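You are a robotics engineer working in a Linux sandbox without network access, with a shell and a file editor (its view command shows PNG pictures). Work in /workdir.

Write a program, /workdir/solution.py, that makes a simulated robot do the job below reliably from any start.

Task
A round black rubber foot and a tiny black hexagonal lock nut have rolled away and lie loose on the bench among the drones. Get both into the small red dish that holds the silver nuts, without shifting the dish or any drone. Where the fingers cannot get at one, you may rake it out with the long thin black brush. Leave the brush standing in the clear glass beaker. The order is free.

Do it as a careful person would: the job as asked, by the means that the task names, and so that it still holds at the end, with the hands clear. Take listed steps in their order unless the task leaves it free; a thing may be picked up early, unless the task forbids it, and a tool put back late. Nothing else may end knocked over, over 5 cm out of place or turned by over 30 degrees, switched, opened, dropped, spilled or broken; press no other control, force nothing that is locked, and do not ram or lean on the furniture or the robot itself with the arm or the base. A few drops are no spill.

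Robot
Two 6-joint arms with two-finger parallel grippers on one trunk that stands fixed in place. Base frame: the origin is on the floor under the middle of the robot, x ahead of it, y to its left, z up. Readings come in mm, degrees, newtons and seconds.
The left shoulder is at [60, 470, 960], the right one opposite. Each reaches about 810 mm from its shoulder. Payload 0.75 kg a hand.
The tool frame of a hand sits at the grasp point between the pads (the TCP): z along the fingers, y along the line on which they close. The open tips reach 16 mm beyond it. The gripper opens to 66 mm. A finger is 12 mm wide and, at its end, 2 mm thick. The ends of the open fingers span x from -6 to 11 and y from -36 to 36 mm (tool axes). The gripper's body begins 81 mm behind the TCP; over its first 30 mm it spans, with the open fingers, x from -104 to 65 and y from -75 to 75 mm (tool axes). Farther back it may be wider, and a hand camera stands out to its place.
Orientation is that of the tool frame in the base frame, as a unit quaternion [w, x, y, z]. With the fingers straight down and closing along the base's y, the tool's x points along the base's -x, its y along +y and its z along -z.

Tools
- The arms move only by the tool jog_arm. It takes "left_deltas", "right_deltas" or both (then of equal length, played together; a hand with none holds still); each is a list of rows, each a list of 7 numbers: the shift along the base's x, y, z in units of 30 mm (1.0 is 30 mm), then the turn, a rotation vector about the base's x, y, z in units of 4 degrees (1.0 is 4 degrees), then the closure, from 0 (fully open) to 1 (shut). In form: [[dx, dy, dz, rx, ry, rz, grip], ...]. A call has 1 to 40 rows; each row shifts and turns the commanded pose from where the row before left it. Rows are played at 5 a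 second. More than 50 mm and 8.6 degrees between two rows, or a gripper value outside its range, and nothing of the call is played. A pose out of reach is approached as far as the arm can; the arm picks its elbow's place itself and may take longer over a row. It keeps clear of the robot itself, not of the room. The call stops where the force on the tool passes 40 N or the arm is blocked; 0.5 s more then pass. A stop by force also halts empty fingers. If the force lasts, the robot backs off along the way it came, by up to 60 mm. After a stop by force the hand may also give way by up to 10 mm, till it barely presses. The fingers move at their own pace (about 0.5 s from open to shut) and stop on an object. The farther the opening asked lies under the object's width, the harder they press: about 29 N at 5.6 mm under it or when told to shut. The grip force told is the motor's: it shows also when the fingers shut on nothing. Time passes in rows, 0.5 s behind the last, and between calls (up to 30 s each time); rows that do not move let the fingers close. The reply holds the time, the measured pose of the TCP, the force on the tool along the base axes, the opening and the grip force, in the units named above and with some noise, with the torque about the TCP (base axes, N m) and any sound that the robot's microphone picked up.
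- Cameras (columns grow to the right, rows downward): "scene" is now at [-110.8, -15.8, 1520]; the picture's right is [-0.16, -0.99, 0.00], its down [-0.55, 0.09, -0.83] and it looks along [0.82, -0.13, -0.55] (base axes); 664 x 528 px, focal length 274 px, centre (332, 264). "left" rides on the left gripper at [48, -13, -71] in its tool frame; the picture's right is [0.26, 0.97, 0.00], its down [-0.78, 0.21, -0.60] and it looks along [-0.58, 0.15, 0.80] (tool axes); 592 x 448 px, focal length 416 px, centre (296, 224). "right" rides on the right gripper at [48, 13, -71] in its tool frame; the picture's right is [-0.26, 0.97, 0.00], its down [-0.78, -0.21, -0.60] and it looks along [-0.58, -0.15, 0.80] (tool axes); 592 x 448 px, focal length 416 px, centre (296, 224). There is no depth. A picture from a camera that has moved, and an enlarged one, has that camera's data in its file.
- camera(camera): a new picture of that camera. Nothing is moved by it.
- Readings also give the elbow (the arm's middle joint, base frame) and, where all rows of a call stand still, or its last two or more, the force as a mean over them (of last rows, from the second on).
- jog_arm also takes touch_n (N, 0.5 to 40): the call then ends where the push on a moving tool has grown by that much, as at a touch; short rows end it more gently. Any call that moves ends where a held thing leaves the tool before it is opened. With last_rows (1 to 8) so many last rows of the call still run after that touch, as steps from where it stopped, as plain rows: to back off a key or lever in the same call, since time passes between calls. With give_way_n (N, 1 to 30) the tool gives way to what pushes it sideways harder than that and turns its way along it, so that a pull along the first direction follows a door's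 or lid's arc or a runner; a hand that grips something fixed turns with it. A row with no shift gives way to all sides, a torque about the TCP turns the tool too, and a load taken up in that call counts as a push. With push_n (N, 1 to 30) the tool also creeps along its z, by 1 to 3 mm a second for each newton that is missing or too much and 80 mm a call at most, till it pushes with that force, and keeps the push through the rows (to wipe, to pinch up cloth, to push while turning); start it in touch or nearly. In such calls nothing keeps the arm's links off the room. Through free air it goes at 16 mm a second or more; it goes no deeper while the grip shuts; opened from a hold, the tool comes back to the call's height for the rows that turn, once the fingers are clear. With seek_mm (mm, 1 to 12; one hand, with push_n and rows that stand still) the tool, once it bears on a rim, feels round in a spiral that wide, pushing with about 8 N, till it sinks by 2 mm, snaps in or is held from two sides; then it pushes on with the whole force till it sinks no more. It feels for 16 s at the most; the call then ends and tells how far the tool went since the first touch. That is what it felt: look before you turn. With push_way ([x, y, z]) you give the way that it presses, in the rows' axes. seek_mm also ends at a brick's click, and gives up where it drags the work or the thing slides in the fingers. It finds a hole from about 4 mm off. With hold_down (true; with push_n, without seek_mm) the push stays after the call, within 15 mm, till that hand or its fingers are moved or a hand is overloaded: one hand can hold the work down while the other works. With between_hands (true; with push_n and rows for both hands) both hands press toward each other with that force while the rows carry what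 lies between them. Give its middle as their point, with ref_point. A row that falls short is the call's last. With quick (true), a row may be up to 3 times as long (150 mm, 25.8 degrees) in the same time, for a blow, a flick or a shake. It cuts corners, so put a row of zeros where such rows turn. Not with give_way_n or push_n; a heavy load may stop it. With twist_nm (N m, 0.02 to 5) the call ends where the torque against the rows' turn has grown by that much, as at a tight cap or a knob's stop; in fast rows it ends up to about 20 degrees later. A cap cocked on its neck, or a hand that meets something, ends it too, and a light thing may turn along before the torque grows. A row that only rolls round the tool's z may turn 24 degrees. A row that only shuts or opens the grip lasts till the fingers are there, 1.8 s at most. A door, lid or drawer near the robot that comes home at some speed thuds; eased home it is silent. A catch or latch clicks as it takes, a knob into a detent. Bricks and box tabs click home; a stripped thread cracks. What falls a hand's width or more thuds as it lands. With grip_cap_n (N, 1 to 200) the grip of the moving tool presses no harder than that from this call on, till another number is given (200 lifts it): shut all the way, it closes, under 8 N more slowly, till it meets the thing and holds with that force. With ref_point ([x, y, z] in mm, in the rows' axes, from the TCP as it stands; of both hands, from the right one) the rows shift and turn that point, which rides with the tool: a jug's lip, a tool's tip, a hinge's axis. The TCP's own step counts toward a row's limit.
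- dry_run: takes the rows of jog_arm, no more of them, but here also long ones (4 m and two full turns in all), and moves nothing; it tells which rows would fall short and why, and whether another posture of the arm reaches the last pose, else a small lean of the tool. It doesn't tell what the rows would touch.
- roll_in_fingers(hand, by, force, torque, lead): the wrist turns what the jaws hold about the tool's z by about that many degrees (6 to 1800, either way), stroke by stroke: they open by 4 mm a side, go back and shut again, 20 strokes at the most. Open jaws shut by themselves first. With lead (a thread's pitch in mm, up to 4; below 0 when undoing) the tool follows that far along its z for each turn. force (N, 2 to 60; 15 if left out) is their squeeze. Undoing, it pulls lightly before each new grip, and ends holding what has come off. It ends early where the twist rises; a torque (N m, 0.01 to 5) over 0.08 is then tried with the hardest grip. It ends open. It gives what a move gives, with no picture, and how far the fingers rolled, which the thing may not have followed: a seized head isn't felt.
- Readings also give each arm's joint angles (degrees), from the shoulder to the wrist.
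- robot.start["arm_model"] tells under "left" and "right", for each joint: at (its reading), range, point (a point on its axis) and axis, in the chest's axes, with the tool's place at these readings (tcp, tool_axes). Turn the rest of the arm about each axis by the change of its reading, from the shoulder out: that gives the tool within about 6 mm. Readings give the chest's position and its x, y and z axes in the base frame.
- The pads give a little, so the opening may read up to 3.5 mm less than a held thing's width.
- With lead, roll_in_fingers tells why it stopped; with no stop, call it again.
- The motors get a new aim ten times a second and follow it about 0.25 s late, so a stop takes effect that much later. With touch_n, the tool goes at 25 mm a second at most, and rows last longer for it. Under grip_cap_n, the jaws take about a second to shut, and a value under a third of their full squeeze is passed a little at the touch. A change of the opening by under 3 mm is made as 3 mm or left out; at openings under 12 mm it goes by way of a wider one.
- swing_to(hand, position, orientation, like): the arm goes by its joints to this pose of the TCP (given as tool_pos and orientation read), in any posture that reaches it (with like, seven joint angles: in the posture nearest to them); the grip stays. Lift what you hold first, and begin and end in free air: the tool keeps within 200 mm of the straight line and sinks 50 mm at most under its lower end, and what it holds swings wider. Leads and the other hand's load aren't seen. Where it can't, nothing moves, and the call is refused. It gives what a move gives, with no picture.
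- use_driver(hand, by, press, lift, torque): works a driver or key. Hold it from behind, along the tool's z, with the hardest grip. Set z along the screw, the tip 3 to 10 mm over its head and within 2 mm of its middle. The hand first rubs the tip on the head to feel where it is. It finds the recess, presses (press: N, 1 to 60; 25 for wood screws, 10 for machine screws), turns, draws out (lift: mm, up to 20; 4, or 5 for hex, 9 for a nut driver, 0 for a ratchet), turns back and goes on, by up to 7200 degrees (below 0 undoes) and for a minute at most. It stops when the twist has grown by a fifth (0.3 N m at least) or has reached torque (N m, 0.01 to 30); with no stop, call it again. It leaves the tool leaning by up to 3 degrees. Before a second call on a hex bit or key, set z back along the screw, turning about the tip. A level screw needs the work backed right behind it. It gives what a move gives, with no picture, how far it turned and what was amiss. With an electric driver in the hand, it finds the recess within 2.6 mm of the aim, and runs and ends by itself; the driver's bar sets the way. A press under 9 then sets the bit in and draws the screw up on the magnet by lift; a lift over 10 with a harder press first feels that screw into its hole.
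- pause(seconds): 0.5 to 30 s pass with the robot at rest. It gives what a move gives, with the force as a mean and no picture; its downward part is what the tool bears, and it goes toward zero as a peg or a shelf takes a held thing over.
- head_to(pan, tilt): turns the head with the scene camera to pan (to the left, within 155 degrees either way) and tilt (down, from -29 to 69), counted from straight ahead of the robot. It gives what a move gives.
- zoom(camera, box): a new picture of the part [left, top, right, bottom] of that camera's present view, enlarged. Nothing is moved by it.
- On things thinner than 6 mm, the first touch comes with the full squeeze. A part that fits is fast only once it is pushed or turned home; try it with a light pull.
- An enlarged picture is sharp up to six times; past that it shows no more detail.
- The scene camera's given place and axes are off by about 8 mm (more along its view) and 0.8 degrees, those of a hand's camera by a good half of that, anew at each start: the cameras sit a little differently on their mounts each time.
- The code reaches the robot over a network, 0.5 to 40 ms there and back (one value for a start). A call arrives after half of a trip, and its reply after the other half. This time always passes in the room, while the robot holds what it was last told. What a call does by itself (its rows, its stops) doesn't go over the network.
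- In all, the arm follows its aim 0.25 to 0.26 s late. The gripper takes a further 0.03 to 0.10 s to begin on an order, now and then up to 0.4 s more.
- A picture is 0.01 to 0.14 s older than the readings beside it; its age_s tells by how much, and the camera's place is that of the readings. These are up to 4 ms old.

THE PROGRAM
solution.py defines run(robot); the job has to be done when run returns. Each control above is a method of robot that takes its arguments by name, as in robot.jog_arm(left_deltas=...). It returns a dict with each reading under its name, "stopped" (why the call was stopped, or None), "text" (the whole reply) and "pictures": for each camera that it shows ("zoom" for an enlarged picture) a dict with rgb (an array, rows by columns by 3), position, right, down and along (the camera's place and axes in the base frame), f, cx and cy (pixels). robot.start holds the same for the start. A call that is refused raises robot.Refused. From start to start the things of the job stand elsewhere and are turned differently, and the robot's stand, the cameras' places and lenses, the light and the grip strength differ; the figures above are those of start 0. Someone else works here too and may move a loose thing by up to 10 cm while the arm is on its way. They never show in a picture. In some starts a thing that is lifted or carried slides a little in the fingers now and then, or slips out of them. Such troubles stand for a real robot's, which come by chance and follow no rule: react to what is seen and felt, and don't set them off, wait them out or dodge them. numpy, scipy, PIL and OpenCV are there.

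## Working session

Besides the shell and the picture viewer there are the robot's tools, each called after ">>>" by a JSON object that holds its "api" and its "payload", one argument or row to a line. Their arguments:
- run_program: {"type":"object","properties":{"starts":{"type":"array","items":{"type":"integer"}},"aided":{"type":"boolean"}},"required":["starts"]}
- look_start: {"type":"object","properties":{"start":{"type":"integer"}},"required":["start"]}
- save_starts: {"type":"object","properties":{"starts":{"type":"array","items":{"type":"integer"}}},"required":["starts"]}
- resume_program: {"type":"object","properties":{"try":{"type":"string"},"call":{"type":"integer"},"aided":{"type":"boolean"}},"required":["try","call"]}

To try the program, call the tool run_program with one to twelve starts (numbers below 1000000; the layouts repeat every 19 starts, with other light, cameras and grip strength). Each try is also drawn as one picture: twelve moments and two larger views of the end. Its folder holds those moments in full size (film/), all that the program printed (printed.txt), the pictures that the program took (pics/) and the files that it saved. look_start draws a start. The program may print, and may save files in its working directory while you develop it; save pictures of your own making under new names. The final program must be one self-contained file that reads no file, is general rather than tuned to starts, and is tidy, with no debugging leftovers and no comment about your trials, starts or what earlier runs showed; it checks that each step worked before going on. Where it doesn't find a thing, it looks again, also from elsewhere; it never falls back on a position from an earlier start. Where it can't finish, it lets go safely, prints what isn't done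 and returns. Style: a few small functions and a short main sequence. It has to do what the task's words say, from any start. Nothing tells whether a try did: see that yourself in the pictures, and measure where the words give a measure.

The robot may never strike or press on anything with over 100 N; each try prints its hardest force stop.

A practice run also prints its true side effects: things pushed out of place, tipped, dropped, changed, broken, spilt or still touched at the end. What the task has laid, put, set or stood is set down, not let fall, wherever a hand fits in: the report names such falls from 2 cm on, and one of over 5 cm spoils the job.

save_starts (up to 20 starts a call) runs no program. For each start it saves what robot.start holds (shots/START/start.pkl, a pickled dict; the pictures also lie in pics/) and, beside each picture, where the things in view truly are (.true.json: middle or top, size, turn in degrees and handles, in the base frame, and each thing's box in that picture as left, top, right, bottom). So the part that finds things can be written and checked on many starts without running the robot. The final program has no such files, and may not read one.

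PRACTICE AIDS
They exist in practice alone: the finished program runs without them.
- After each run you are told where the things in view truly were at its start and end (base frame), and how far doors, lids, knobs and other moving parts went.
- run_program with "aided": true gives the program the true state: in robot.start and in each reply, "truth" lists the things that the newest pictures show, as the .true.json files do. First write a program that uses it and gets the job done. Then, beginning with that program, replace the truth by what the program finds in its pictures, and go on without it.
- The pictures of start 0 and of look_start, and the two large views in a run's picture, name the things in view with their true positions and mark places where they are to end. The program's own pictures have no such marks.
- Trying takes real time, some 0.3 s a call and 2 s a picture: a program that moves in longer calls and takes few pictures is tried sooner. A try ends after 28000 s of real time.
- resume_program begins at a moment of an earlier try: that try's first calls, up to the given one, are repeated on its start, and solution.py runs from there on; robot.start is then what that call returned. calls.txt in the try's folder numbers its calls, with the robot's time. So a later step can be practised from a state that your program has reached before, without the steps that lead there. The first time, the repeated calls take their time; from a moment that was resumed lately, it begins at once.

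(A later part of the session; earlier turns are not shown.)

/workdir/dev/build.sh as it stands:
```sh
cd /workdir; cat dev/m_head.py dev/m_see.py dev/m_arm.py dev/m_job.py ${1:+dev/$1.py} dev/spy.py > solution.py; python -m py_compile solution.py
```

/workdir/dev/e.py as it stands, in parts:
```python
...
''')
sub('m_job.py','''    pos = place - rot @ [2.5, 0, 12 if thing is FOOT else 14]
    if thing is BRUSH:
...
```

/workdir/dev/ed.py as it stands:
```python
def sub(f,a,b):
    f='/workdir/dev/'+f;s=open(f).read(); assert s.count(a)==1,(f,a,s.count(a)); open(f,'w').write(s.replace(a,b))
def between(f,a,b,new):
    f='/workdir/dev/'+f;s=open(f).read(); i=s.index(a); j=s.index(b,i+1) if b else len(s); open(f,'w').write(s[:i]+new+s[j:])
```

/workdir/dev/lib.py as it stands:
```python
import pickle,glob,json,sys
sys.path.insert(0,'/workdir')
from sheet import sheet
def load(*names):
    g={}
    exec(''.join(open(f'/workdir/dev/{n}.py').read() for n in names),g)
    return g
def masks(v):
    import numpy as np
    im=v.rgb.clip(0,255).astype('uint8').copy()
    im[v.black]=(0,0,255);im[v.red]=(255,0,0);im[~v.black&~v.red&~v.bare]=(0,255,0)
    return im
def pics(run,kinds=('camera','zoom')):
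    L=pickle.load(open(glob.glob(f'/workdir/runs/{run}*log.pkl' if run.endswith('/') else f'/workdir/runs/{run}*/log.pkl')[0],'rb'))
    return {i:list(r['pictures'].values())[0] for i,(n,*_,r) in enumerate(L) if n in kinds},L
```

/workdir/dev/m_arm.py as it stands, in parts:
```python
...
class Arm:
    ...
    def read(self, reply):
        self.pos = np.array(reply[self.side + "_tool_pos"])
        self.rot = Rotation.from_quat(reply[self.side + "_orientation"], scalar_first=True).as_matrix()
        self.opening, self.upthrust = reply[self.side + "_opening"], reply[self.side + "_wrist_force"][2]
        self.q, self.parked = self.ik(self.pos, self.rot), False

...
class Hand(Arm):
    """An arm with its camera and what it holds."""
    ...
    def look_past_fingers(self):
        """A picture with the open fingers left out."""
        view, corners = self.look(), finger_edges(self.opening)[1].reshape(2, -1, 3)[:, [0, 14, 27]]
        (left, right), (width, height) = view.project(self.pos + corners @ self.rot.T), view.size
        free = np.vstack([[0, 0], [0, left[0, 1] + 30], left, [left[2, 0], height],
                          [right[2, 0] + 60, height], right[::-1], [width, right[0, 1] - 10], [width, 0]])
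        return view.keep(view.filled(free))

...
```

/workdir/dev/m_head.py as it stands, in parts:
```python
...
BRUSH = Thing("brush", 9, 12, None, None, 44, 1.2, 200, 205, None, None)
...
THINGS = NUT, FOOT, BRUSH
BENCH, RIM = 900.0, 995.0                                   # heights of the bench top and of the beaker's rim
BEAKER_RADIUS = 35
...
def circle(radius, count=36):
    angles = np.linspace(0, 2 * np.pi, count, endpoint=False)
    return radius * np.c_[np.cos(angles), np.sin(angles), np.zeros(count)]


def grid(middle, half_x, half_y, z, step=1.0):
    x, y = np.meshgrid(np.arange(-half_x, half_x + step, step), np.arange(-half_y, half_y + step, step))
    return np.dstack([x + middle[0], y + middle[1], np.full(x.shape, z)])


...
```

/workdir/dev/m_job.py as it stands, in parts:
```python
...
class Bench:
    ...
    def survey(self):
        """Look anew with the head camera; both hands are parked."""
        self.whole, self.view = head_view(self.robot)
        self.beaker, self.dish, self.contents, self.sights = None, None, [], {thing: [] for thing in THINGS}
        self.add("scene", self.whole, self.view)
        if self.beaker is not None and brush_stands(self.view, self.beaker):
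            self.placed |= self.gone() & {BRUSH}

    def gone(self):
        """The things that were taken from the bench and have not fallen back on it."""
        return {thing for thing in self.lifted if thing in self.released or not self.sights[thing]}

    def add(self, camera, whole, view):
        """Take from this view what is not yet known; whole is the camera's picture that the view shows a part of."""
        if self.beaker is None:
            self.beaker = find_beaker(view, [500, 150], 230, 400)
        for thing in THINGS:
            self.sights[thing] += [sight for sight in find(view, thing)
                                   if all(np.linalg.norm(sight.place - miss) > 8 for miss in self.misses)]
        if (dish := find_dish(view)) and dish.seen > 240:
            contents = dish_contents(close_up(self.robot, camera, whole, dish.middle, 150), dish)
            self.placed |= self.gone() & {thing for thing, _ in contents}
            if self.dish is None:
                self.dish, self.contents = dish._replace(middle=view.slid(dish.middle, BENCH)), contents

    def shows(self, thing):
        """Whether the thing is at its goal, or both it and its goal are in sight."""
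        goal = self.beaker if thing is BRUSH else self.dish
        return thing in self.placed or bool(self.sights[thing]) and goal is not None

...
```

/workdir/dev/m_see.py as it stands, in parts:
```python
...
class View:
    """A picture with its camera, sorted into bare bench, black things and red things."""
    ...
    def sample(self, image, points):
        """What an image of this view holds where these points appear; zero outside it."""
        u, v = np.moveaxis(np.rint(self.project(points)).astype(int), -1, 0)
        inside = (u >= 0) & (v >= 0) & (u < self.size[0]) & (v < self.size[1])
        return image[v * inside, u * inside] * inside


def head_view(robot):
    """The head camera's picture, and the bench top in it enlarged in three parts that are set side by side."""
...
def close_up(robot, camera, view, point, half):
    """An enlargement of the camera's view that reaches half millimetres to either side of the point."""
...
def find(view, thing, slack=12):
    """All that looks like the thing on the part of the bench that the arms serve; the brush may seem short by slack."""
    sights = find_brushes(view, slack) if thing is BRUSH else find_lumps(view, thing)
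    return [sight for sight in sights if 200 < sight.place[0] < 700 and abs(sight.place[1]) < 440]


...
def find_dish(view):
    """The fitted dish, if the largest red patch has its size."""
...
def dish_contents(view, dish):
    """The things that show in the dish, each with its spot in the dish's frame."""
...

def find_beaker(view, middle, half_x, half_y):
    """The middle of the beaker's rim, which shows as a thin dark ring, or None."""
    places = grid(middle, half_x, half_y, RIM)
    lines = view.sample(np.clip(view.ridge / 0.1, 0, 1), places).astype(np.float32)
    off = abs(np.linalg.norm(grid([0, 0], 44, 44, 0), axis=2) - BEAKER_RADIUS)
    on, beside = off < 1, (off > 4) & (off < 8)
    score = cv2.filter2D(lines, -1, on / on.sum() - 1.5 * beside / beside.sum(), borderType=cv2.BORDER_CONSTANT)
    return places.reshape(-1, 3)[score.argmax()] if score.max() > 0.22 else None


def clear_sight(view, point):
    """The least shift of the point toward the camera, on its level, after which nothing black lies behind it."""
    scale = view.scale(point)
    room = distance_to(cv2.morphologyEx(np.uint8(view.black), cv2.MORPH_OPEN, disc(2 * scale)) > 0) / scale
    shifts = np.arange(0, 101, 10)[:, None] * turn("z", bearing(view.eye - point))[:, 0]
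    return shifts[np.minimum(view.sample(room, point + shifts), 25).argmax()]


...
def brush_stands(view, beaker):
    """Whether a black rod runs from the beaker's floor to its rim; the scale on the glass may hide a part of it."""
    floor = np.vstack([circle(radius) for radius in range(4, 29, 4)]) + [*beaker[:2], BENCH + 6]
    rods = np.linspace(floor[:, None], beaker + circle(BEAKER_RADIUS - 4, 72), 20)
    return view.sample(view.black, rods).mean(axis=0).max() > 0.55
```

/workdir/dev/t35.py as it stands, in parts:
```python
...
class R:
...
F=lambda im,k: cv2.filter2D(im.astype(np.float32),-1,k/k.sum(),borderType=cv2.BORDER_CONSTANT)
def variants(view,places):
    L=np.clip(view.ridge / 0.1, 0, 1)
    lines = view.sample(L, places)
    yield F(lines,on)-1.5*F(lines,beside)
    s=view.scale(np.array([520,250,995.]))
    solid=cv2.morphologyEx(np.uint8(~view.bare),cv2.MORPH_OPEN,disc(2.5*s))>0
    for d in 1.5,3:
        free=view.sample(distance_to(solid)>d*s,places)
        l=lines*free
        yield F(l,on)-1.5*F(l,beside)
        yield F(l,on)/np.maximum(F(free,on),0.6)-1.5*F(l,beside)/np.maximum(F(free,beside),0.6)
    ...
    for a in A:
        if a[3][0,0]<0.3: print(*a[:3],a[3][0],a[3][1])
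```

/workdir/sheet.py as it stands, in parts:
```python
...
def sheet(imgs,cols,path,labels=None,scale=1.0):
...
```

```bash
cd /workdir; cat > dev/t36.py <<'E'
import sys;sys.path.insert(0,'/workdir/dev')
from t35 import *
ims=[]
for run,i,b in ('034_start62/',6,[630,292]),('034_start62/',136,[630,292]),('034_start58/',6,[624,220]),('034_start64/',6,[606,271]):
    P,L=pics(run);v=head_view(R(L,i))[1];b=find_beaker(v,b,40,40) if i==6 else np.array([*b,995.]);pl=grid(b,60,60,RIM,0.25)
    im=np.dstack([v.sample(v.rgb[...,c],pl) for c in range(3)]).clip(0,255).astype('uint8')
    l=(v.sample(np.clip(v.ridge/0.1,0,1),pl)*255).astype('uint8');l=np.dstack([l]*3).copy()
    cv2.circle(l,(240,240),140,(255,0,0),1);ims+=[im,l]
sheet(ims,4,'/tmp/a.png',list(range(8)),0.8)
E
python3 dev/t36.py
```

```text
(no output)
```

View /tmp/a.png

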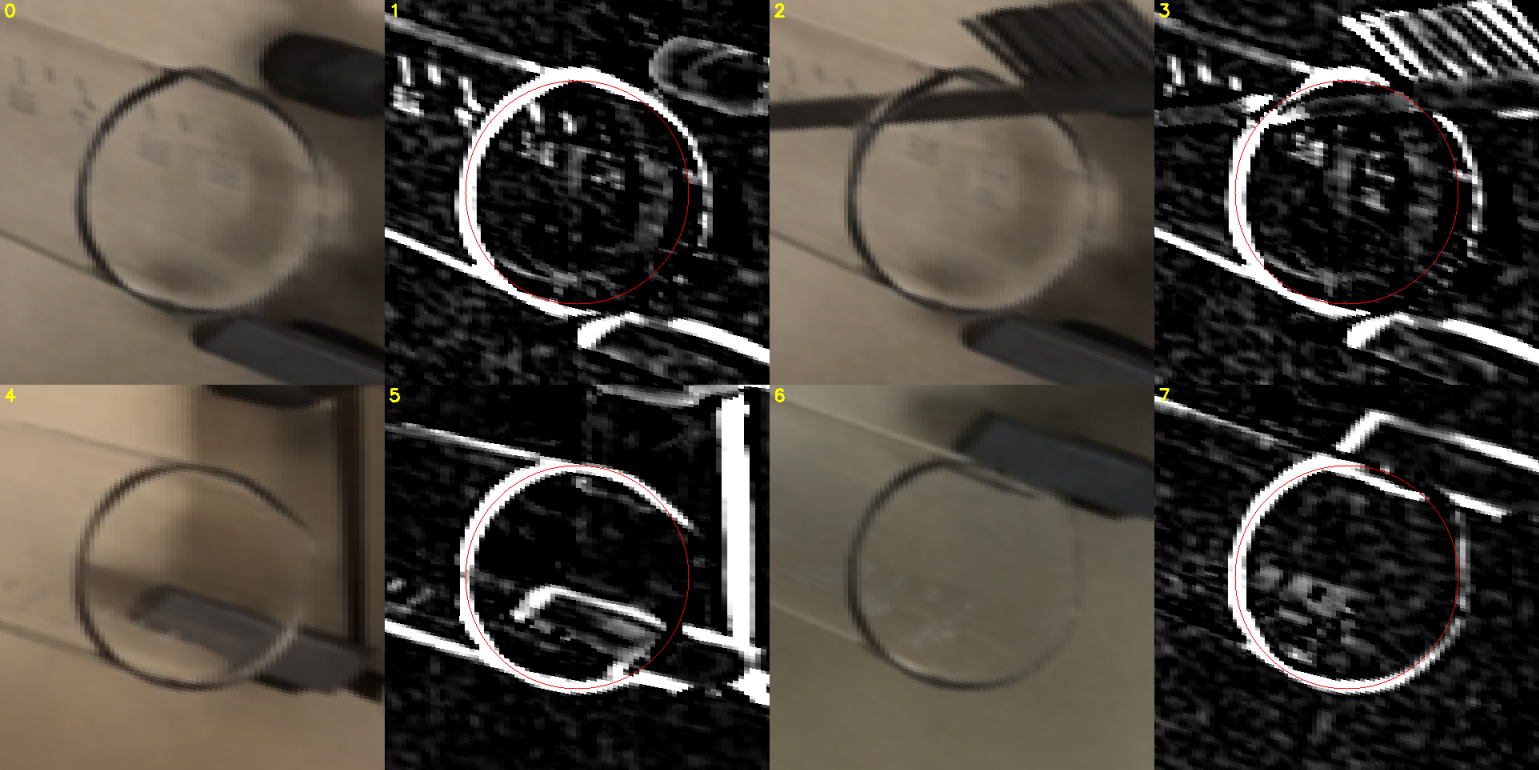

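```bash
cd /workdir; python3 - <<'E'
import re
s=open('dev/t35.py').read()
a=s.index('def variants');b=s.index('def one')
s=s[:a]+'''def ring(lines,r,w=1,k=1.5):
    off = abs(np.linalg.norm(grid([0, 0], 46, 46, 0), axis=2) - r)
    return F(lines,off<w)-k*F(lines,(off > 4) & (off < 8))
def variants(view,places):
    lines = view.sample(np.clip(view.ridge / 0.1, 0, 1), places)
    yield ring(lines,35)
    for r in 33.5,36.5,38,39.5: yield ring(lines,r)
    yield np.max([ring(lines,r) for r in (34,36,38)],axis=0)
    yield np.max([ring(lines,r,1,1) for r in (34,36,38)],axis=0)
'''+s[b:]
s=s.replace("a[3][0,0]<0.3","a[3][0,5]<0.5")
open('dev/t35.py','w').write(s)
E
OMP_NUM_THREADS=1 python3 dev/t35.py '/workdir/runs/0[23][0-9]*'
```

```text
standing False 99
[[0.28 0.17 0.16 0.15 0.14 0.47 0.54]
 [0.47 0.23 0.25 0.17 0.15 0.5  0.54]
 [0.53 0.29 0.32 0.2  0.17 0.55 0.59]
 [0.74 0.5  0.53 0.3  0.19 0.75 0.78]]
false [[0.2  0.2  0.19 0.19 0.19 0.21 0.28]
 [0.22 0.22 0.21 0.21 0.2  0.23 0.31]
 [0.25 0.24 0.25 0.24 0.22 0.24 0.33]]
standing True 77
[[0.17 0.15 0.23 0.16 0.12 0.38 0.45]
 [0.31 0.18 0.26 0.17 0.12 0.4  0.46]
 [0.45 0.23 0.29 0.18 0.14 0.45 0.51]
 [0.61 0.37 0.45 0.24 0.19 0.61 0.65]]
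false [[0.2  0.2  0.19 0.19 0.18 0.21 0.27]
 [0.22 0.22 0.21 0.2  0.2  0.23 0.31]
 [0.26 0.27 0.25 0.21 0.22 0.28 0.36]]
020_start9 227 True [0.45 0.33 0.32 0.19 0.15 0.38 0.46] [0.25 0.27 0.19 0.2  0.19 0.28 0.36]
023_start20 131 True [0.45 0.35 0.35 0.21 0.12 0.4  0.46] [0.2  0.2  0.19 0.19 0.18 0.2  0.29]
023_start24 211 True [0.4  0.31 0.37 0.26 0.21 0.4  0.46] [0.2  0.21 0.19 0.2  0.2  0.2  0.27]
023_start26 6 False [0.49 0.44 0.4  0.22 0.14 0.47 0.54] [0.19 0.18 0.22 0.21 0.16 0.21 0.27]
023_start26 140 True [0.45 0.35 0.37 0.23 0.18 0.4  0.47] [0.19 0.17 0.18 0.18 0.16 0.19 0.26]
024_start24 6 False [0.5  0.39 0.47 0.36 0.26 0.5  0.54] [0.21 0.21 0.21 0.22 0.22 0.22 0.28]
030_start24 145 True [0.42 0.31 0.39 0.26 0.2  0.44 0.5 ] [0.2  0.21 0.19 0.2  0.2  0.2  0.27]
030_start30 148 True [0.52 0.39 0.35 0.24 0.23 0.46 0.53] [0.21 0.2  0.2  0.2  0.19 0.21 0.26]
031_start39 168 True [0.46 0.45 0.3  0.17 0.13 0.46 0.51] [0.2  0.19 0.19 0.19 0.18 0.21 0.3 ]
032_start43 6 False [0.38 0.26 0.52 0.44 0.31 0.49 0.54] [0.2  0.2  0.19 0.2  0.2  0.2  0.26]
032_start43 137 True [0.31 0.18 0.47 0.38 0.25 0.43 0.48] [0.2  0.2  0.2  0.21 0.2  0.21 0.27]
032_start45 145 True [0.47 0.45 0.31 0.2  0.17 0.48 0.53] [0.18 0.18 0.18 0.19 0.17 0.19 0.24]
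032_start47 151 True [0.53 0.32 0.37 0.2  0.16 0.47 0.52] [0.22 0.18 0.21 0.2  0.18 0.22 0.26]
034_start58 134 True [0.47 0.44 0.31 0.17 0.13 0.46 0.52] [0.21 0.22 0.19 0.2  0.18 0.21 0.3 ]
034_start61 148 True [0.32 0.27 0.46 0.39 0.25 0.43 0.5 ] [0.2  0.18 0.2  0.19 0.18 0.21 0.3 ]
034_start62 136 True [0.17 0.15 0.39 0.39 0.22 0.39 0.45] [0.16 0.18 0.17 0.19 0.19 0.19 0.24]
034_start64 151 True [0.49 0.4  0.4  0.3  0.21 0.46 0.52] [0.2  0.18 0.19 0.19 0.18 0.2  0.28]
```

```bash
cd /workdir/dev; python3 - <<'E'
from ed import *
between('m_see.py','def find_beaker','def clear_sight','''def find_beaker(view, middle, half_x, half_y):
    """The middle of the beaker's rim, which shows as a thin dark ring, or None."""
    places, score = grid(middle, half_x, half_y, RIM), 0
    lines = view.sample(np.clip(view.ridge / 0.1, 0, 1), places).astype(np.float32)
    for radius in BEAKER_RADIUS + np.array([-1, 1, 3]):
        off = abs(np.linalg.norm(grid([0, 0], 46, 46, 0), axis=2) - radius)
        on, beside = off < 1, (off > 4) & (off < 8)
        ring = on / on.sum() - 1.5 * beside / beside.sum()
        score = np.maximum(score, cv2.filter2D(lines, -1, ring, borderType=cv2.BORDER_CONSTANT))
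    return places.reshape(-1, 3)[score.argmax()] if score.max() > 0.29 else None


''')
sub('m_job.py','''        if self.beaker is not None and brush_stands(self.view, self.beaker):
            self.placed |= self.gone() & {BRUSH}

    def gone(self):
        """The things that were taken from the bench and have not fallen back on it."""
        return {thing for thing in self.lifted if thing in self.released or not self.sights[thing]}
''','')
between('m_job.py','''        if self.beaker is None:
            self.beaker = find_beaker''','''            if self.dish is None:''','''        for thing in THINGS:
            self.sights[thing] += [sight for sight in find(view, thing)
                                   if all(np.linalg.norm(sight.place - miss) > 8 for miss in self.misses)]
        gone = {thing for thing in self.lifted if thing in self.released or not self.sights[thing]}
        if (beaker := find_beaker(view, [500, 150], 230, 400)) is not None:
            if brush_stands(view, beaker):
                self.placed |= gone & {BRUSH}
            if self.beaker is None:
                self.beaker = beaker
        if (dish := find_dish(view)) and dish.seen > 240:
            contents = dish_contents(close_up(self.robot, camera, whole, dish.middle, 150), dish)
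            self.placed |= gone & {thing for thing, _ in contents}
''')
E
sed -n 1,50p m_job.py; grep -n "def clear_sight" -B14 m_see.py | head -5
cd ..; cat > dev/t37.py <<'E'
import sys;sys.path.insert(0,'/workdir/dev')
from t35 import *
def sc(view,places):
    lines = view.sample(np.clip(view.ridge / 0.1, 0, 1), places)
    return np.max([ring(lines,r) for r in (34,36,38)],axis=0)
def one(d):
    out=[];L=pickle.load(open(d+'/log.pkl','rb'));T={}
    for i,(n,kw,r) in enumerate(L):
        for t in r.get('truth') or []: T[t['name']]=t
        if 'lab beaker' not in T: continue
        b=np.r_[T['lab beaker']['centre'][:2],995]
        if n=='zoom' and kw['camera']=='scene' and L[i-1][0]=='jog_arm':
            v=View(r['pictures']['zoom']);pl=grid(b,120,120,RIM);k='aim'
        elif n=='camera' and kw['camera']!='scene' and r['pictures'][kw['camera']]['position'][2]>1190:
            v=View(r['pictures'][kw['camera']]);pl=grid([500,150],230,400,RIM);k='hand'
        else: continue
        s=sc(v,pl);near=np.linalg.norm((pl-b)[...,:2],axis=2)<50
        out.append((k,d[14:],i,s[near].max(),s[~near].max(),T['flux brush']['centre'][2]>950,(lambda p:p is not None and brush_stands(v,p))(find_beaker(v,[500,150],230,400)) if k=='hand' else None))
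    return out
if __name__=='__main__':
    ds=[d for d in sorted(glob.glob(sys.argv[1])) if os.path.exists(d+'/log.pkl')]
    with Pool(2) as p: A=sum(p.map(one,ds),[])
    for k in 'aim','hand':
        S=np.array([a[3:5] for a in A if a[0]==k]);print(k,len(S));print(np.percentile(S,[0,2,10,50,70,80,90,98,100],axis=0).T)
    print([a for a in A if a[4]>0.27 and a[4]>a[3]])
    import collections
    print(collections.Counter((a[5],a[6]) for a in A if a[0]=='hand' and a[3]>0.29))
E
OMP_NUM_THREADS=1 python3 dev/t37.py '/workdir/runs/0[23][0-9]*'
python3 - <<'E'
import sys;sys.path.insert(0,'/workdir/dev')
from lib import *
import numpy as np
P,L=pics('034_start60/')
for i in 80,88,89,90:
    r=L[i][2];print(i,r.get('left_tool_pos'),[(t['name'][:3],t['centre']) for t in r['truth'] if t['name'] in('spare nut','lock nut','rubber foot')])
print([ (t['name'],t['size'],t['foot_top_z']) for t in L[80][2]['truth'] if t['name'] in('spare nut','lock nut','rubber foot','nut dish')][:4])
E
```

```text
# ---------------------------------------------------------------- planning


class Bench:
    """What the cameras have shown of the bench."""

    def __init__(self, robot):
        self.robot, self.misses = robot, []
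        self.lifted, self.released, self.placed = set(), set(), set()
        robot.head_to(pan=0, tilt=47)
        self.survey()

    def survey(self):
        """Look anew with the head camera; both hands are parked."""
        self.whole, self.view = head_view(self.robot)
        self.beaker, self.dish, self.contents, self.sights = None, None, [], {thing: [] for thing in THINGS}
        self.add("scene", self.whole, self.view)

    def add(self, camera, whole, view):
        """Take from this view what is not yet known; whole is the camera's picture that the view shows a part of."""
        for thing in THINGS:
            self.sights[thing] += [sight for sight in find(view, thing)
                                   if all(np.linalg.norm(sight.place - miss) > 8 for miss in self.misses)]
        gone = {thing for thing in self.lifted if thing in self.released or not self.sights[thing]}
        if (beaker := find_beaker(view, [500, 150], 230, 400)) is not None:
            if brush_stands(view, beaker):
                self.placed |= gone & {BRUSH}
            if self.beaker is None:
                self.beaker = beaker
        if (dish := find_dish(view)) and dish.seen > 240:
            contents = dish_contents(close_up(self.robot, camera, whole, dish.middle, 150), dish)
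            self.placed |= gone & {thing for thing, _ in contents}
            if self.dish is None:
                self.dish, self.contents = dish._replace(middle=view.slid(dish.middle, BENCH)), contents

    def shows(self, thing):
        """Whether the thing is at its goal, or both it and its goal are in sight."""
        goal = self.beaker if thing is BRUSH else self.dish
        return thing in self.placed or bool(self.sights[thing]) and goal is not None

    def search(self, hands, thing):
        """Look from above with the hands' cameras till the thing and its goal are known."""
        for hand in hands:
            places = [np.array([x, y * np.sign(hand.shoulder[1]), BENCH]) for x, y in LOOKOUTS]
            for place in ([self.dish.middle] if self.dish else []) + places:
                view = hand.look_down_at(place)
                self.add(hand.side, view, view)
                if self.shows(thing):
264-
265-
266-def find_beaker(view, middle, half_x, half_y):
267-    """The middle of the beaker's rim, which shows as a thin dark ring, or None."""
268-    places, score = grid(middle, half_x, half_y, RIM), 0
aim 137
[[0.48 0.49 0.52 0.66 0.73 0.75 0.79 0.82 0.85]
 [0.06 0.07 0.08 0.12 0.14 0.14 0.15 0.19 0.23]]
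hand 350
[[0.   0.   0.   0.04 0.23 0.34 0.55 0.73 0.8 ]
 [0.1  0.12 0.14 0.18 0.19 0.2  0.22 0.26 0.29]]
[('hand', '032_start40', 17, np.float32(1.3183898e-16), np.float32(0.2809544), False, False), ('hand', '033_start40', 87, np.float32(9.7144515e-17), np.float32(0.27038592), False, False), ('hand', '033_start40', 210, np.float32(1.1449175e-16), np.float32(0.2837844), True, False), ('hand', '033_start40', 228, np.float32(9.020562e-17), np.float32(0.28514662), True, False)]
Counter({(True, np.True_): 46, (False, np.False_): 28, (False, np.True_): 9})
80 None [('rub', [418.0, 105.0, 993.0]), ('loc', [462.0, 62.0, 906.0]), ('spa', [417.0, 78.0, 906.0]), ('spa', [445.0, 96.0, 906.0]), ('spa', [462.0, 80.0, 906.0]), ('spa', [435.0, 57.0, 906.0]), ('spa', [455.0, 45.0, 906.0]), ('spa', [476.0, 61.0, 906.0])]
88 [443.3, 81.6, 926.6] [('rub', [442.0, 81.0, 917.0]), ('loc', [462.0, 62.0, 906.0]), ('spa', [445.0, 96.0, 906.0]), ('spa', [462.0, 80.0, 906.0]), ('spa', [417.0, 78.0, 906.0]), ('spa', [435.0, 57.0, 906.0]), ('spa', [455.0, 45.0, 906.0]), ('spa', [476.0, 61.0, 906.0])]
89 [442.9, 81.7, 926.1] [('rub', [442.0, 82.0, 913.0]), ('loc', [463.0, 63.0, 906.0]), ('spa', [447.0, 98.0, 906.0]), ('spa', [463.0, 81.0, 906.0]), ('spa', [419.0, 79.0, 906.0]), ('spa', [436.0, 58.0, 906.0]), ('spa', [456.0, 46.0, 906.0]), ('spa', [477.0, 62.0, 906.0])]
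90 [443.0, 82.5, 961.5] [('rub', [442.0, 82.0, 913.0]), ('loc', [463.0, 63.0, 906.0]), ('spa', [447.0, 99.0, 906.0]), ('spa', [463.0, 81.0, 906.0]), ('spa', [419.0, 79.0, 906.0]), ('spa', [436.0, 58.0, 906.0]), ('spa', [456.0, 46.0, 906.0]), ('spa', [477.0, 62.0, 906.0])]
[('rubber foot', [25.0, 25.0, 23.0], [982.0, 1005.0]), ('nut dish', [102.0, 92.0, 22.0], [900.0, 922.0]), ('lock nut', [11.0, 10.0, 8.0], [902.0, 910.0]), ('spare nut', [11.0, 10.0, 8.0], [902.0, 910.0])]
```

```bash
cd /workdir; cat > dev/t38.py <<'E'
import sys;sys.path.insert(0,'/workdir/dev')
from lib import *
import numpy as np,os,types,collections
from multiprocessing import Pool
globals().update(load('m_head','m_see','m_arm'))
def one(d):
    out=[];L=pickle.load(open(d+'/log.pkl','rb'));T={};rb=types.SimpleNamespace(start=L[0][2]);H={s:Hand(rb,s) for s in('left','right')}
    for i,(n,kw,r) in enumerate(L):
        for t in r.get('truth') or []: T[t['name']]=t
        if n=='jog_arm':
            for h in H.values(): h.read(r)
        if n=='camera' and kw['camera']!='scene' and r['pictures'][kw['camera']]['position'][2]>1190 and H[kw['camera']].opening>60 and 'flux brush' in T:
            rb.camera=lambda **k:r
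            v=H[kw['camera']].look_past_fingers();p=find_beaker(v,[500,150],230,400)
            if p is not None: out.append((d[14:],i,T['flux brush']['centre'][2]>950,bool(brush_stands(v,p))))
    return out
if __name__=='__main__':
    ds=[d for d in sorted(glob.glob(sys.argv[1])) if os.path.exists(d+'/log.pkl')]
    with Pool(2) as p: A=sum(p.map(one,ds),[])
    print(collections.Counter(a[2:] for a in A));print([a for a in A if a[2]!=a[3]])
E
OMP_NUM_THREADS=1 timeout 550 python3 dev/t38.py '/workdir/runs/0[23][0-9]*'; sh dev/build.sh
```

```text
Counter({(True, True): 50, (False, False): 37})
[]
```

>>> {"api": "run_program", "payload": {
  "starts": [62,68,69,70,71,72,73,74,75,76,77,78],
  "aided": true
}}

```text
start 62: the program ran to its end; ended at 173 s after 133 calls; force stops 0; side effects: none; picture: runs/035_start62/film.png
truly, at the start (base frame, mm): rubber foot middle [383.0, -51.0, 911.0], turned -35.0 degrees; nut dish middle [494.0, 27.0, 911.0], turned -55.0 degrees; flux brush middle [397.0, 152.0, 906.0], turned -90.0 degrees; lab beaker middle [604.0, 274.0, 947.0], turned 91.0 degrees; cargo drone tracking ball middle [412.0, -509.0, 1109.0], turned 178.0 degrees; cargo drone tracking ball middle [411.0, -493.0, 1076.0], turned 178.0 degrees; screw-on propeller middle [373.0, -425.0, 1000.0], turned -90.0 degrees; cargo drone motor middle [379.0, -436.0, 987.0], turned to -0.0 degrees (shut 0.0, open 360.0); long-range drone motor middle [412.0, -418.0, 920.0], turned to 0.0 degrees (shut 0.0, open 360.0); cargo drone middle [489.0, -578.0, 1000.0], turned 178.0 degrees; screw-on propeller middle [360.0, -720.0, 1000.0], turned -90.0 degrees; cargo drone motor middle [370.0, -713.0, 987.0], turned to -0.0 degrees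 (shut 0.0, open 360.0); screw-on propeller middle [585.0, -432.0, 1000.0], turned -90.0 degrees; cargo drone motor middle [591.0, -443.0, 987.0], turned to -0.0 degrees (shut 0.0, open 360.0); spare nut middle [464.0, 41.0, 906.0], turned -36.0 degrees; spare nut middle [478.0, 18.0, 906.0], turned -31.0 degrees
truly, at the end (base frame, mm): rubber foot middle [511.0, 27.0, 914.0], turned -110.0 degrees; nut dish middle [494.0, 27.0, 911.0], turned -55.0 degrees; lock nut middle [513.0, 8.0, 906.0], turned 40.0 degrees; flux brush middle [624.0, 257.0, 984.0], turned 130.0 degrees; lab beaker middle [604.0, 274.0, 947.0], turned 91.0 degrees; cargo drone tracking ball middle [412.0, -509.0, 1109.0], turned 178.0 degrees; cargo drone tracking ball middle [411.0, -493.0, 1076.0], turned 178.0 degrees; screw-on propeller middle [373.0, -425.0, 1000.0], turned -90.0 degrees; cargo drone motor middle [379.0, -436.0, 987.0], turned to -0.0 degrees (shut 0.0, open 360.0); propeller nut middle [412.0, -418.0, 938.0], turned -90.0 degrees; long-range drone motor middle [412.0, -418.0, 920.0], turned to 0.0 degrees (shut 0.0, open 360.0); cargo drone middle [489.0, -578.0, 1000.0], turned 178.0 degrees; screw-on propeller middle [360.0, -720.0, 1000.0], turned -90.0 degrees; cargo drone motor middle [370.0, -713.0, 987.0], turned to -0.0 degrees (shut 0.0, open 360.0); screw-on propeller middle [585.0, -432.0, 1000.0], turned -90.0 degrees; cargo drone motor middle [591.0, -443.0, 987.0], turned to -0.0 degrees (shut 0.0, open 360.0)
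truly, parts that move: cargo drone motor turns from 0 (shut) to 360 (open) degrees: -0 at the start, -0 to -0 on the way, -0 at the end; long-range drone motor turns from 0 (shut) to 360 (open) degrees: 0 at the start, 0 to 0 on the way, 0 at the end; cargo drone motor turns from 0 (shut) to 360 (open) degrees: -0 at the start, -0 to -0 on the way, -0 at the end; cargo drone motor turns from 0 (shut) to 360 (open) degrees: -0 at the start, -0 to -0 on the way, -0 at the end; long-range drone motor turns from 0 (shut) to 360 (open) degrees: 0 at the start, 0 to 0 on the way, 0 at the end; cargo drone motor turns from 0 (shut) to 360 (open) degrees: -0 at the start, -0 to -0 on the way, -0 at the end; long-range drone motor turns from 0 (shut) to 360 (open) degrees: 0 at the start, 0 to 0 on the way, 0 at the end; long-range drone motor turns from 0 (shut) to 360 (open) degrees: 0 at the start, 0 to 0 on the way, 0 at the end

start 68: the program ran to its end; ended at 186 s after 147 calls; force stops 0; side effects: none; picture: runs/035_start68/film.png
truly, at the start (base frame, mm): rubber foot middle [487.0, -222.0, 911.0], turned 115.0 degrees; nut dish middle [558.0, -79.0, 911.0], turned 19.0 degrees; lock nut middle [460.0, -313.0, 904.0], turned -70.0 degrees; flux brush middle [447.0, 52.0, 906.0], turned -90.0 degrees; lab beaker middle [614.0, 229.0, 947.0], turned -164.0 degrees; propeller nut middle [491.0, -275.0, 938.0], turned -90.0 degrees; long-range drone motor middle [491.0, -275.0, 920.0], turned to 0.0 degrees (shut 0.0, open 360.0); spare nut middle [537.0, -104.0, 906.0], turned 38.0 degrees; spare nut middle [563.0, -97.0, 906.0], turned 43.0 degrees; spare nut middle [582.0, -84.0, 906.0], turned 26.0 degrees; screw-on propeller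 middle [423.0, -525.0, 1000.0], turned -90.0 degrees; cargo drone motor middle [429.0, -536.0, 987.0], turned to -0.0 degrees (shut 0.0, open 360.0); long-range drone middle [585.0, -405.0, 945.0], turned -94.0 degrees; propeller middle [632.0, -241.0, 904.0], turned 157.0 degrees
truly, at the end (base frame, mm): rubber foot middle [548.0, -87.0, 913.0], turned -163.0 degrees; nut dish middle [558.0, -79.0, 911.0], turned 19.0 degrees; lock nut middle [575.0, -70.0, 906.0], turned 60.0 degrees; flux brush middle [625.0, 209.0, 971.0], turned 125.0 degrees; lab beaker middle [614.0, 230.0, 947.0], turned -164.0 degrees; cargo drone tracking ball middle [462.0, -609.0, 1109.0], turned 178.0 degrees; cargo drone tracking ball middle [461.0, -593.0, 1076.0], turned 178.0 degrees; screw-on propeller middle [423.0, -525.0, 1000.0], turned -90.0 degrees; cargo drone motor middle [429.0, -536.0, 987.0], turned to -0.0 degrees (shut 0.0, open 360.0); propeller nut middle [462.0, -518.0, 938.0], turned -90.0 degrees; long-range drone motor middle [462.0, -518.0, 920.0], turned to 0.0 degrees (shut 0.0, open 360.0); propeller nut middle [491.0, -275.0, 938.0], turned -90.0 degrees; long-range drone motor middle [491.0, -275.0, 920.0], turned to 0.0 degrees (shut 0.0, open 360.0); long-range drone middle [585.0, -405.0, 945.0], turned -94.0 degrees; cargo drone middle [539.0, -678.0, 1000.0], turned 178.0 degrees
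truly, parts that move: long-range drone motor turns from 0 (shut) to 360 (open) degrees: 0 at the start, 0 to 0 on the way, 0 at the end; cargo drone motor turns from 0 (shut) to 360 (open) degrees: -0 at the start, -0 to -0 on the way, -0 at the end; long-range drone motor turns from 0 (shut) to 360 (open) degrees: 0 at the start, 0 to 0 on the way, 0 at the end; long-range drone motor turns from 0 (shut) to 360 (open) degrees: 0 at the start, 0 to 0 on the way, 0 at the end; long-range drone motor turns from 0 (shut) to 360 (open) degrees: 0 at the start, 0 to 0 on the way, 0 at the end; training drone motor turns from 0 (shut) to 360 (open) degrees: -0 at the start, -0 to -0 on the way, -0 at the end; scout drone motor turns from 0 (shut) to 360 (open) degrees: -0 at the start, -0 to -0 on the way, -0 at the end; scout drone motor turns from 0 (shut) to 360 (open) degrees: -0 at the start, -0 to -0 on the way, -0 at the end

start 69: the program ran to its end; ended at 176 s after 143 calls; force stops 0; side effects: none; picture: runs/035_start69/film.png
truly, at the start (base frame, mm): rubber foot middle [335.0, -207.0, 911.0], turned 145.0 degrees; nut dish middle [444.0, -12.0, 911.0], turned -164.0 degrees; lock nut middle [360.0, -313.0, 904.0], turned -70.0 degrees; flux brush middle [347.0, 52.0, 906.0], turned -90.0 degrees; lab beaker middle [442.0, 179.0, 947.0], turned -58.0 degrees; propeller nut middle [391.0, -275.0, 938.0], turned -90.0 degrees; long-range drone motor middle [391.0, -275.0, 920.0], turned to 0.0 degrees (shut 0.0, open 360.0); spare nut middle [425.0, -32.0, 906.0], turned -128.0 degrees; spare nut middle [448.0, -29.0, 906.0], turned -115.0 degrees; spare nut middle [420.0, -6.0, 906.0], turned -157.0 degrees; spare nut middle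 [470.0, -21.0, 906.0], turned -148.0 degrees; spare nut middle [440.0, 6.0, 906.0], turned -140.0 degrees; propeller middle [532.0, -241.0, 904.0], turned 157.0 degrees; long-range drone middle [485.0, -405.0, 945.0], turned -94.0 degrees; spare nut middle [467.0, 12.0, 906.0], turned -145.0 degrees; propeller nut middle [590.0, -286.0, 938.0], turned -90.0 degrees
truly, at the end (base frame, mm): rubber foot middle [455.0, -4.0, 913.0], turned 151.0 degrees; nut dish middle [444.0, -12.0, 911.0], turned -164.0 degrees; lock nut middle [431.0, -16.0, 906.0], turned 53.0 degrees; flux brush middle [448.0, 154.0, 971.0], turned 107.0 degrees; lab beaker middle [442.0, 178.0, 947.0], turned -59.0 degrees; cargo drone tracking ball middle [362.0, -609.0, 1109.0], turned 178.0 degrees; cargo drone tracking ball middle [361.0, -593.0, 1076.0], turned 178.0 degrees; screw-on propeller middle [323.0, -525.0, 1000.0], turned -90.0 degrees; cargo drone motor middle [329.0, -536.0, 987.0], turned to -0.0 degrees (shut 0.0, open 360.0); propeller nut middle [362.0, -518.0, 938.0], turned -90.0 degrees; long-range drone motor middle [362.0, -518.0, 920.0], turned to 0.0 degrees (shut 0.0, open 360.0); propeller nut middle [391.0, -275.0, 938.0], turned -90.0 degrees; long-range drone motor middle [391.0, -275.0, 920.0], turned to 0.0 degrees (shut 0.0, open 360.0); screw-on propeller middle [535.0, -532.0, 1000.0], turned -90.0 degrees; long-range drone middle [485.0, -405.0, 945.0], turned -94.0 degrees; cargo drone motor middle [541.0, -543.0, 987.0], turned to -0.0 degrees (shut 0.0, open 360.0)
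truly, parts that move: long-range drone motor turns from 0 (shut) to 360 (open) degrees: 0 at the start, 0 to 0 on the way, 0 at the end; cargo drone motor turns from 0 (shut) to 360 (open) degrees: -0 at the start, -0 to -0 on the way, -0 at the end; long-range drone motor turns from 0 (shut) to 360 (open) degrees: 0 at the start, 0 to 0 on the way, 0 at the end; long-range drone motor turns from 0 (shut) to 360 (open) degrees: 0 at the start, 0 to 0 on the way, 0 at the end; cargo drone motor turns from 0 (shut) to 360 (open) degrees: -0 at the start, -0 to -0 on the way, -0 at the end; long-range drone motor turns from 0 (shut) to 360 (open) degrees: 0 at the start, 0 to 0 on the way, 0 at the end; cargo drone motor turns from 0 (shut) to 360 (open) degrees: -0 at the start, -0 to -0 on the way, -0 at the end; long-range drone motor turns from 0 (shut) to 360 (open) degrees: 0 at the start, 0 to 0 on the way, 0 at the end

start 70: the program ran to its end; ended at 336 s after 269 calls; force stops 0; side effects: none; picture: runs/035_start70/film.png
truly, at the start (base frame, mm): rubber foot middle [326.0, -104.0, 911.0], turned 49.0 degrees; nut dish middle [460.0, 38.0, 911.0], turned -8.0 degrees; flux brush middle [347.0, 152.0, 906.0], turned -90.0 degrees; lab beaker middle [512.0, 404.0, 947.0], turned -37.0 degrees; cargo drone tracking ball middle [362.0, -509.0, 1109.0], turned 178.0 degrees; cargo drone tracking ball middle [361.0, -493.0, 1076.0], turned 178.0 degrees; screw-on propeller middle [323.0, -425.0, 1000.0], turned -90.0 degrees; cargo drone motor middle [329.0, -436.0, 987.0], turned to -0.0 degrees (shut 0.0, open 360.0); propeller nut middle [362.0, -418.0, 938.0], turned -90.0 degrees; cargo drone middle [439.0, -578.0, 1000.0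], turned 178.0 degrees; long-range drone motor middle [362.0, -418.0, 920.0], turned to 0.0 degrees (shut 0.0, open 360.0); screw-on propeller middle [535.0, -432.0, 1000.0], turned -90.0 degrees; screw-on propeller middle [310.0, -720.0, 1000.0], turned -90.0 degrees; cargo drone motor middle [541.0, -443.0, 987.0], turned to -0.0 degrees (shut 0.0, open 360.0); cargo drone tracking ball middle [567.0, -536.0, 1000.0], turned 178.0 degrees; propeller nut middle [552.0, -436.0, 938.0], turned -90.0 degrees
truly, at the end (base frame, mm): rubber foot middle [447.0, 39.0, 913.0], turned 60.0 degrees; nut dish middle [460.0, 38.0, 911.0], turned -8.0 degrees; lock nut middle [474.0, 44.0, 906.0], turned -147.0 degrees; flux brush middle [523.0, 381.0, 972.0], turned 126.0 degrees; lab beaker middle [512.0, 404.0, 947.0], turned -37.0 degrees; cargo drone tracking ball middle [362.0, -509.0, 1109.0], turned 178.0 degrees; cargo drone tracking ball middle [361.0, -493.0, 1076.0], turned 178.0 degrees; screw-on propeller middle [323.0, -425.0, 1000.0], turned -90.0 degrees; cargo drone motor middle [329.0, -436.0, 987.0], turned to -0.0 degrees (shut 0.0, open 360.0); propeller nut middle [362.0, -418.0, 938.0], turned -90.0 degrees; long-range drone motor middle [362.0, -418.0, 920.0], turned to 0.0 degrees (shut 0.0, open 360.0); cargo drone middle [439.0, -578.0, 1000.0], turned 178.0 degrees; screw-on propeller middle [535.0, -432.0, 1000.0], turned -90.0 degrees; screw-on propeller middle [310.0, -720.0, 1000.0], turned -90.0 degrees; cargo drone motor middle [541.0, -443.0, 987.0], turned to -0.0 degrees (shut 0.0, open 360.0); cargo drone tracking ball middle [567.0, -536.0, 1000.0], turned 178.0 degrees
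truly, parts that move: cargo drone motor turns from 0 (shut) to 360 (open) degrees: -0 at the start, -0 to -0 on the way, -0 at the end; long-range drone motor turns from 0 (shut) to 360 (open) degrees: 0 at the start, 0 to 0 on the way, 0 at the end; cargo drone motor turns from 0 (shut) to 360 (open) degrees: -0 at the start, -0 to -0 on the way, -0 at the end; long-range drone motor turns from 0 (shut) to 360 (open) degrees: 0 at the start, 0 to 0 on the way, 0 at the end; long-range drone motor turns from 0 (shut) to 360 (open) degrees: 0 at the start, 0 to 0 on the way, 0 at the end; long-range drone motor turns from 0 (shut) to 360 (open) degrees: 0 at the start, 0 to 0 on the way, 0 at the end; cargo drone motor turns from 0 (shut) to 360 (open) degrees: -0 at the start, -0 to -0 on the way, -0 at the end; box clasp turns from 0 (shut) to 120 (open) degrees: 0 at the start, 0 to 0 on the way, 0 at the end

start 71: the program ran to its end; ended at 197 s after 163 calls; force stops 0; side effects: none; picture: runs/035_start71/film.png
truly, at the start (base frame, mm): rubber foot middle [375.0, -159.0, 911.0], turned -148.0 degrees; nut dish middle [462.0, -17.0, 911.0], turned 26.0 degrees; lock nut middle [360.0, -313.0, 904.0], turned -70.0 degrees; flux brush middle [347.0, 52.0, 906.0], turned -90.0 degrees; lab beaker middle [419.0, 290.0, 947.0], turned 156.0 degrees; propeller nut middle [391.0, -275.0, 938.0], turned -90.0 degrees; long-range drone motor middle [391.0, -275.0, 920.0], turned to 0.0 degrees (shut 0.0, open 360.0); spare nut middle [444.0, -45.0, 906.0], turned 46.0 degrees; spare nut middle [469.0, -35.0, 906.0], turned 50.0 degrees; spare nut middle [486.0, -19.0, 906.0], turned 33.0 degrees; calibration key middle [605.0, 563.0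, 945.0], slid to -0.0 (shut 0.0, open 2.0); propeller middle [531.0, -241.0, 904.0], turned 157.0 degrees; pitch stick middle [653.0, 571.0, 969.0], turned to 0.0 degrees (shut 0.0, open 24.0); scout drone motor middle [695.0, 359.0, 1059.0], turned to -0.0 degrees (shut 0.0, open 360.0); roll gimbal middle [653.0, 571.0, 936.0], turned to -0.0 degrees (shut 0.0, open 24.0); throttle stick middle [640.0, 659.0, 966.0], turned to -24.0 degrees (shut -24.0, open 24.0)
truly, at the end (base frame, mm): rubber foot middle [451.0, -30.0, 913.0], turned -149.0 degrees; nut dish middle [462.0, -17.0, 911.0], turned 26.0 degrees; lock nut middle [477.0, -4.0, 906.0], turned -50.0 degrees; flux brush middle [428.0, 270.0, 971.0], turned 118.0 degrees; lab beaker middle [419.0, 290.0, 947.0], turned 156.0 degrees; cargo drone tracking ball middle [361.0, -609.0, 1109.0], turned 178.0 degrees; cargo drone tracking ball middle [361.0, -593.0, 1076.0], turned 178.0 degrees; screw-on propeller middle [323.0, -525.0, 1000.0], turned -90.0 degrees; cargo drone motor middle [329.0, -536.0, 987.0], turned to -0.0 degrees (shut 0.0, open 360.0); propeller nut middle [361.0, -518.0, 938.0], turned -90.0 degrees; long-range drone motor middle [361.0, -518.0, 920.0], turned to 0.0 degrees (shut 0.0, open 360.0); propeller nut middle [391.0, -275.0, 938.0], turned -90.0 degrees; long-range drone motor middle [391.0, -275.0, 920.0], turned to 0.0 degrees (shut 0.0, open 360.0); long-range drone middle [484.0, -405.0, 945.0], turned -94.0 degrees; screw-on propeller middle [535.0, -532.0, 1000.0], turned -90.0 degrees; cargo drone motor middle [541.0, -543.0, 987.0], turned to -0.0 degrees (shut 0.0, open 360.0)
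truly, parts that move: long-range drone motor turns from 0 (shut) to 360 (open) degrees: 0 at the start, 0 to 0 on the way, 0 at the end; calibration key slides from 0 (shut) to 2 (open) mm: -0 at the start, -0 to -0 on the way, -0 at the end; pitch stick turns from 0 (shut) to 24 (open) degrees: 0 at the start, 0 to 0 on the way, 0 at the end; scout drone motor turns from 0 (shut) to 360 (open) degrees: -0 at the start, -0 to -0 on the way, -0 at the end; roll gimbal turns from 0 (shut) to 24 (open) degrees: -0 at the start, -0 to -0 on the way, -0 at the end; throttle stick turns from -24 (shut) to 24 (open) degrees: -24 at the start, -24 to -24 on the way, -24 at the end; long-range drone motor turns from 0 (shut) to 360 (open) degrees: 0 at the start, 0 to 0 on the way, 0 at the end; long-range drone motor turns from 0 (shut) to 360 (open) degrees: 0 at the start, 0 to 0 on the way, 0 at the end

start 72: the program ran to its end; ended at 174 s after 143 calls; force stops 0; side effects: none; picture: runs/035_start72/film.png
truly, at the start (base frame, mm): rubber foot middle [372.0, -36.0, 911.0], turned 43.0 degrees; nut dish middle [480.0, -70.0, 911.0], turned -90.0 degrees; lock nut middle [360.0, -263.0, 904.0], turned -70.0 degrees; flux brush middle [347.0, 102.0, 906.0], turned -90.0 degrees; lab beaker middle [556.0, 158.0, 947.0], turned 157.0 degrees; propeller nut middle [391.0, -225.0, 938.0], turned -90.0 degrees; long-range drone motor middle [391.0, -225.0, 920.0], turned to 0.0 degrees (shut 0.0, open 360.0); spare nut middle [494.0, -94.0, 906.0], turned -55.0 degrees; screw-on propeller middle [323.0, -475.0, 1000.0], turned -90.0 degrees; long-range drone middle [484.0, -355.0, 945.0], turned -94.0 degrees; cargo drone motor middle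 [329.0, -486.0, 987.0], turned to -0.0 degrees (shut 0.0, open 360.0); propeller middle [531.0, -191.0, 904.0], turned 157.0 degrees; cargo drone tracking ball middle [361.0, -543.0, 1076.0], turned 178.0 degrees; propeller nut middle [361.0, -468.0, 938.0], turned -90.0 degrees; propeller nut middle [590.0, -236.0, 938.0], turned -90.0 degrees; long-range drone motor middle [361.0, -468.0, 920.0], turned to 0.0 degrees (shut 0.0, open 360.0)
truly, at the end (base frame, mm): rubber foot middle [476.0, -58.0, 913.0], turned 42.0 degrees; nut dish middle [480.0, -70.0, 911.0], turned -90.0 degrees; lock nut middle [479.0, -90.0, 906.0], turned -42.0 degrees; flux brush middle [557.0, 142.0, 978.0], turned 119.0 degrees; lab beaker middle [556.0, 158.0, 947.0], turned 157.0 degrees; cargo drone tracking ball middle [361.0, -559.0, 1109.0], turned 178.0 degrees; cargo drone tracking ball middle [361.0, -543.0, 1076.0], turned 178.0 degrees; screw-on propeller middle [323.0, -475.0, 1000.0], turned -90.0 degrees; cargo drone motor middle [329.0, -486.0, 987.0], turned to -0.0 degrees (shut 0.0, open 360.0); long-range drone motor middle [361.0, -468.0, 920.0], turned to 0.0 degrees (shut 0.0, open 360.0); cargo drone middle [439.0, -628.0, 1000.0], turned 178.0 degrees; screw-on propeller middle [535.0, -482.0, 1000.0], turned -90.0 degrees; cargo drone motor middle [541.0, -493.0, 987.0], turned to -0.0 degrees (shut 0.0, open 360.0); propeller nut middle [391.0, -225.0, 938.0], turned -90.0 degrees; long-range drone middle [484.0, -355.0, 945.0], turned -94.0 degrees; long-range drone motor middle [391.0, -225.0, 920.0], turned to 0.0 degrees (shut 0.0, open 360.0)
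truly, parts that move: long-range drone motor turns from 0 (shut) to 360 (open) degrees: 0 at the start, 0 to 0 on the way, 0 at the end; cargo drone motor turns from 0 (shut) to 360 (open) degrees: -0 at the start, -0 to -0 on the way, -0 at the end; long-range drone motor turns from 0 (shut) to 360 (open) degrees: 0 at the start, 0 to 0 on the way, 0 at the end; cargo drone motor turns from 0 (shut) to 360 (open) degrees: -0 at the start, -0 to -0 on the way, -0 at the end; cargo drone motor turns from 0 (shut) to 360 (open) degrees: -0 at the start, -0 to -0 on the way, -0 at the end; long-range drone motor turns from 0 (shut) to 360 (open) degrees: 0 at the start, 0 to 0 on the way, 0 at the end; long-range drone motor turns from 0 (shut) to 360 (open) degrees: 0 at the start, 0 to 0 on the way, 0 at the end; long-range drone motor turns from 0 (shut) to 360 (open) degrees: 0 at the start, 0 to 0 on the way, 0 at the end

start 73: the program ran to its end; ended at 297 s after 232 calls; force stops 0; side effects: none; picture: runs/035_start73/film.png
truly, at the start (base frame, mm): rubber foot middle [404.0, 45.0, 911.0], turned 117.0 degrees; nut dish middle [480.0, -20.0, 911.0], turned -90.0 degrees; flux brush middle [347.0, 152.0, 906.0], turned -90.0 degrees; lab beaker middle [419.0, 135.0, 947.0], turned 99.0 degrees; cargo drone tracking ball middle [362.0, -509.0, 1109.0], turned 178.0 degrees; cargo drone tracking ball middle [361.0, -493.0, 1076.0], turned 178.0 degrees; screw-on propeller middle [323.0, -425.0, 1000.0], turned -90.0 degrees; cargo drone motor middle [329.0, -436.0, 987.0], turned to -0.0 degrees (shut 0.0, open 360.0); propeller nut middle [362.0, -418.0, 938.0], turned -90.0 degrees; cargo drone middle [439.0, -578.0, 1000.0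], turned 178.0 degrees; long-range drone motor middle [362.0, -418.0, 920.0], turned to 0.0 degrees (shut 0.0, open 360.0); screw-on propeller middle [310.0, -720.0, 1000.0], turned -90.0 degrees; screw-on propeller middle [535.0, -432.0, 1000.0], turned -90.0 degrees; cargo drone motor middle [320.0, -713.0, 987.0], turned to -0.0 degrees (shut 0.0, open 360.0); cargo drone motor middle [541.0, -443.0, 987.0], turned to -0.0 degrees (shut 0.0, open 360.0); cargo drone tracking ball middle [567.0, -536.0, 1000.0], turned 178.0 degrees
truly, at the end (base frame, mm): rubber foot middle [477.0, -9.0, 913.0], turned 94.0 degrees; nut dish middle [480.0, -20.0, 911.0], turned -90.0 degrees; lock nut middle [481.0, -36.0, 906.0], turned -142.0 degrees; flux brush middle [414.0, 115.0, 976.0], turned 105.0 degrees; lab beaker middle [421.0, 136.0, 947.0], turned 97.0 degrees; cargo drone tracking ball middle [362.0, -509.0, 1109.0], turned 178.0 degrees; cargo drone tracking ball middle [361.0, -493.0, 1076.0], turned 178.0 degrees; screw-on propeller middle [323.0, -425.0, 1000.0], turned -90.0 degrees; cargo drone motor middle [329.0, -436.0, 987.0], turned to -0.0 degrees (shut 0.0, open 360.0); propeller nut middle [362.0, -418.0, 938.0], turned -90.0 degrees; long-range drone motor middle [362.0, -418.0, 920.0], turned to 0.0 degrees (shut 0.0, open 360.0); cargo drone middle [439.0, -578.0, 1000.0], turned 178.0 degrees; screw-on propeller middle [535.0, -432.0, 1000.0], turned -90.0 degrees; screw-on propeller middle [310.0, -720.0, 1000.0], turned -90.0 degrees; cargo drone motor middle [541.0, -443.0, 987.0], turned to -0.0 degrees (shut 0.0, open 360.0); cargo drone motor middle [320.0, -713.0, 987.0], turned to -0.0 degrees (shut 0.0, open 360.0)
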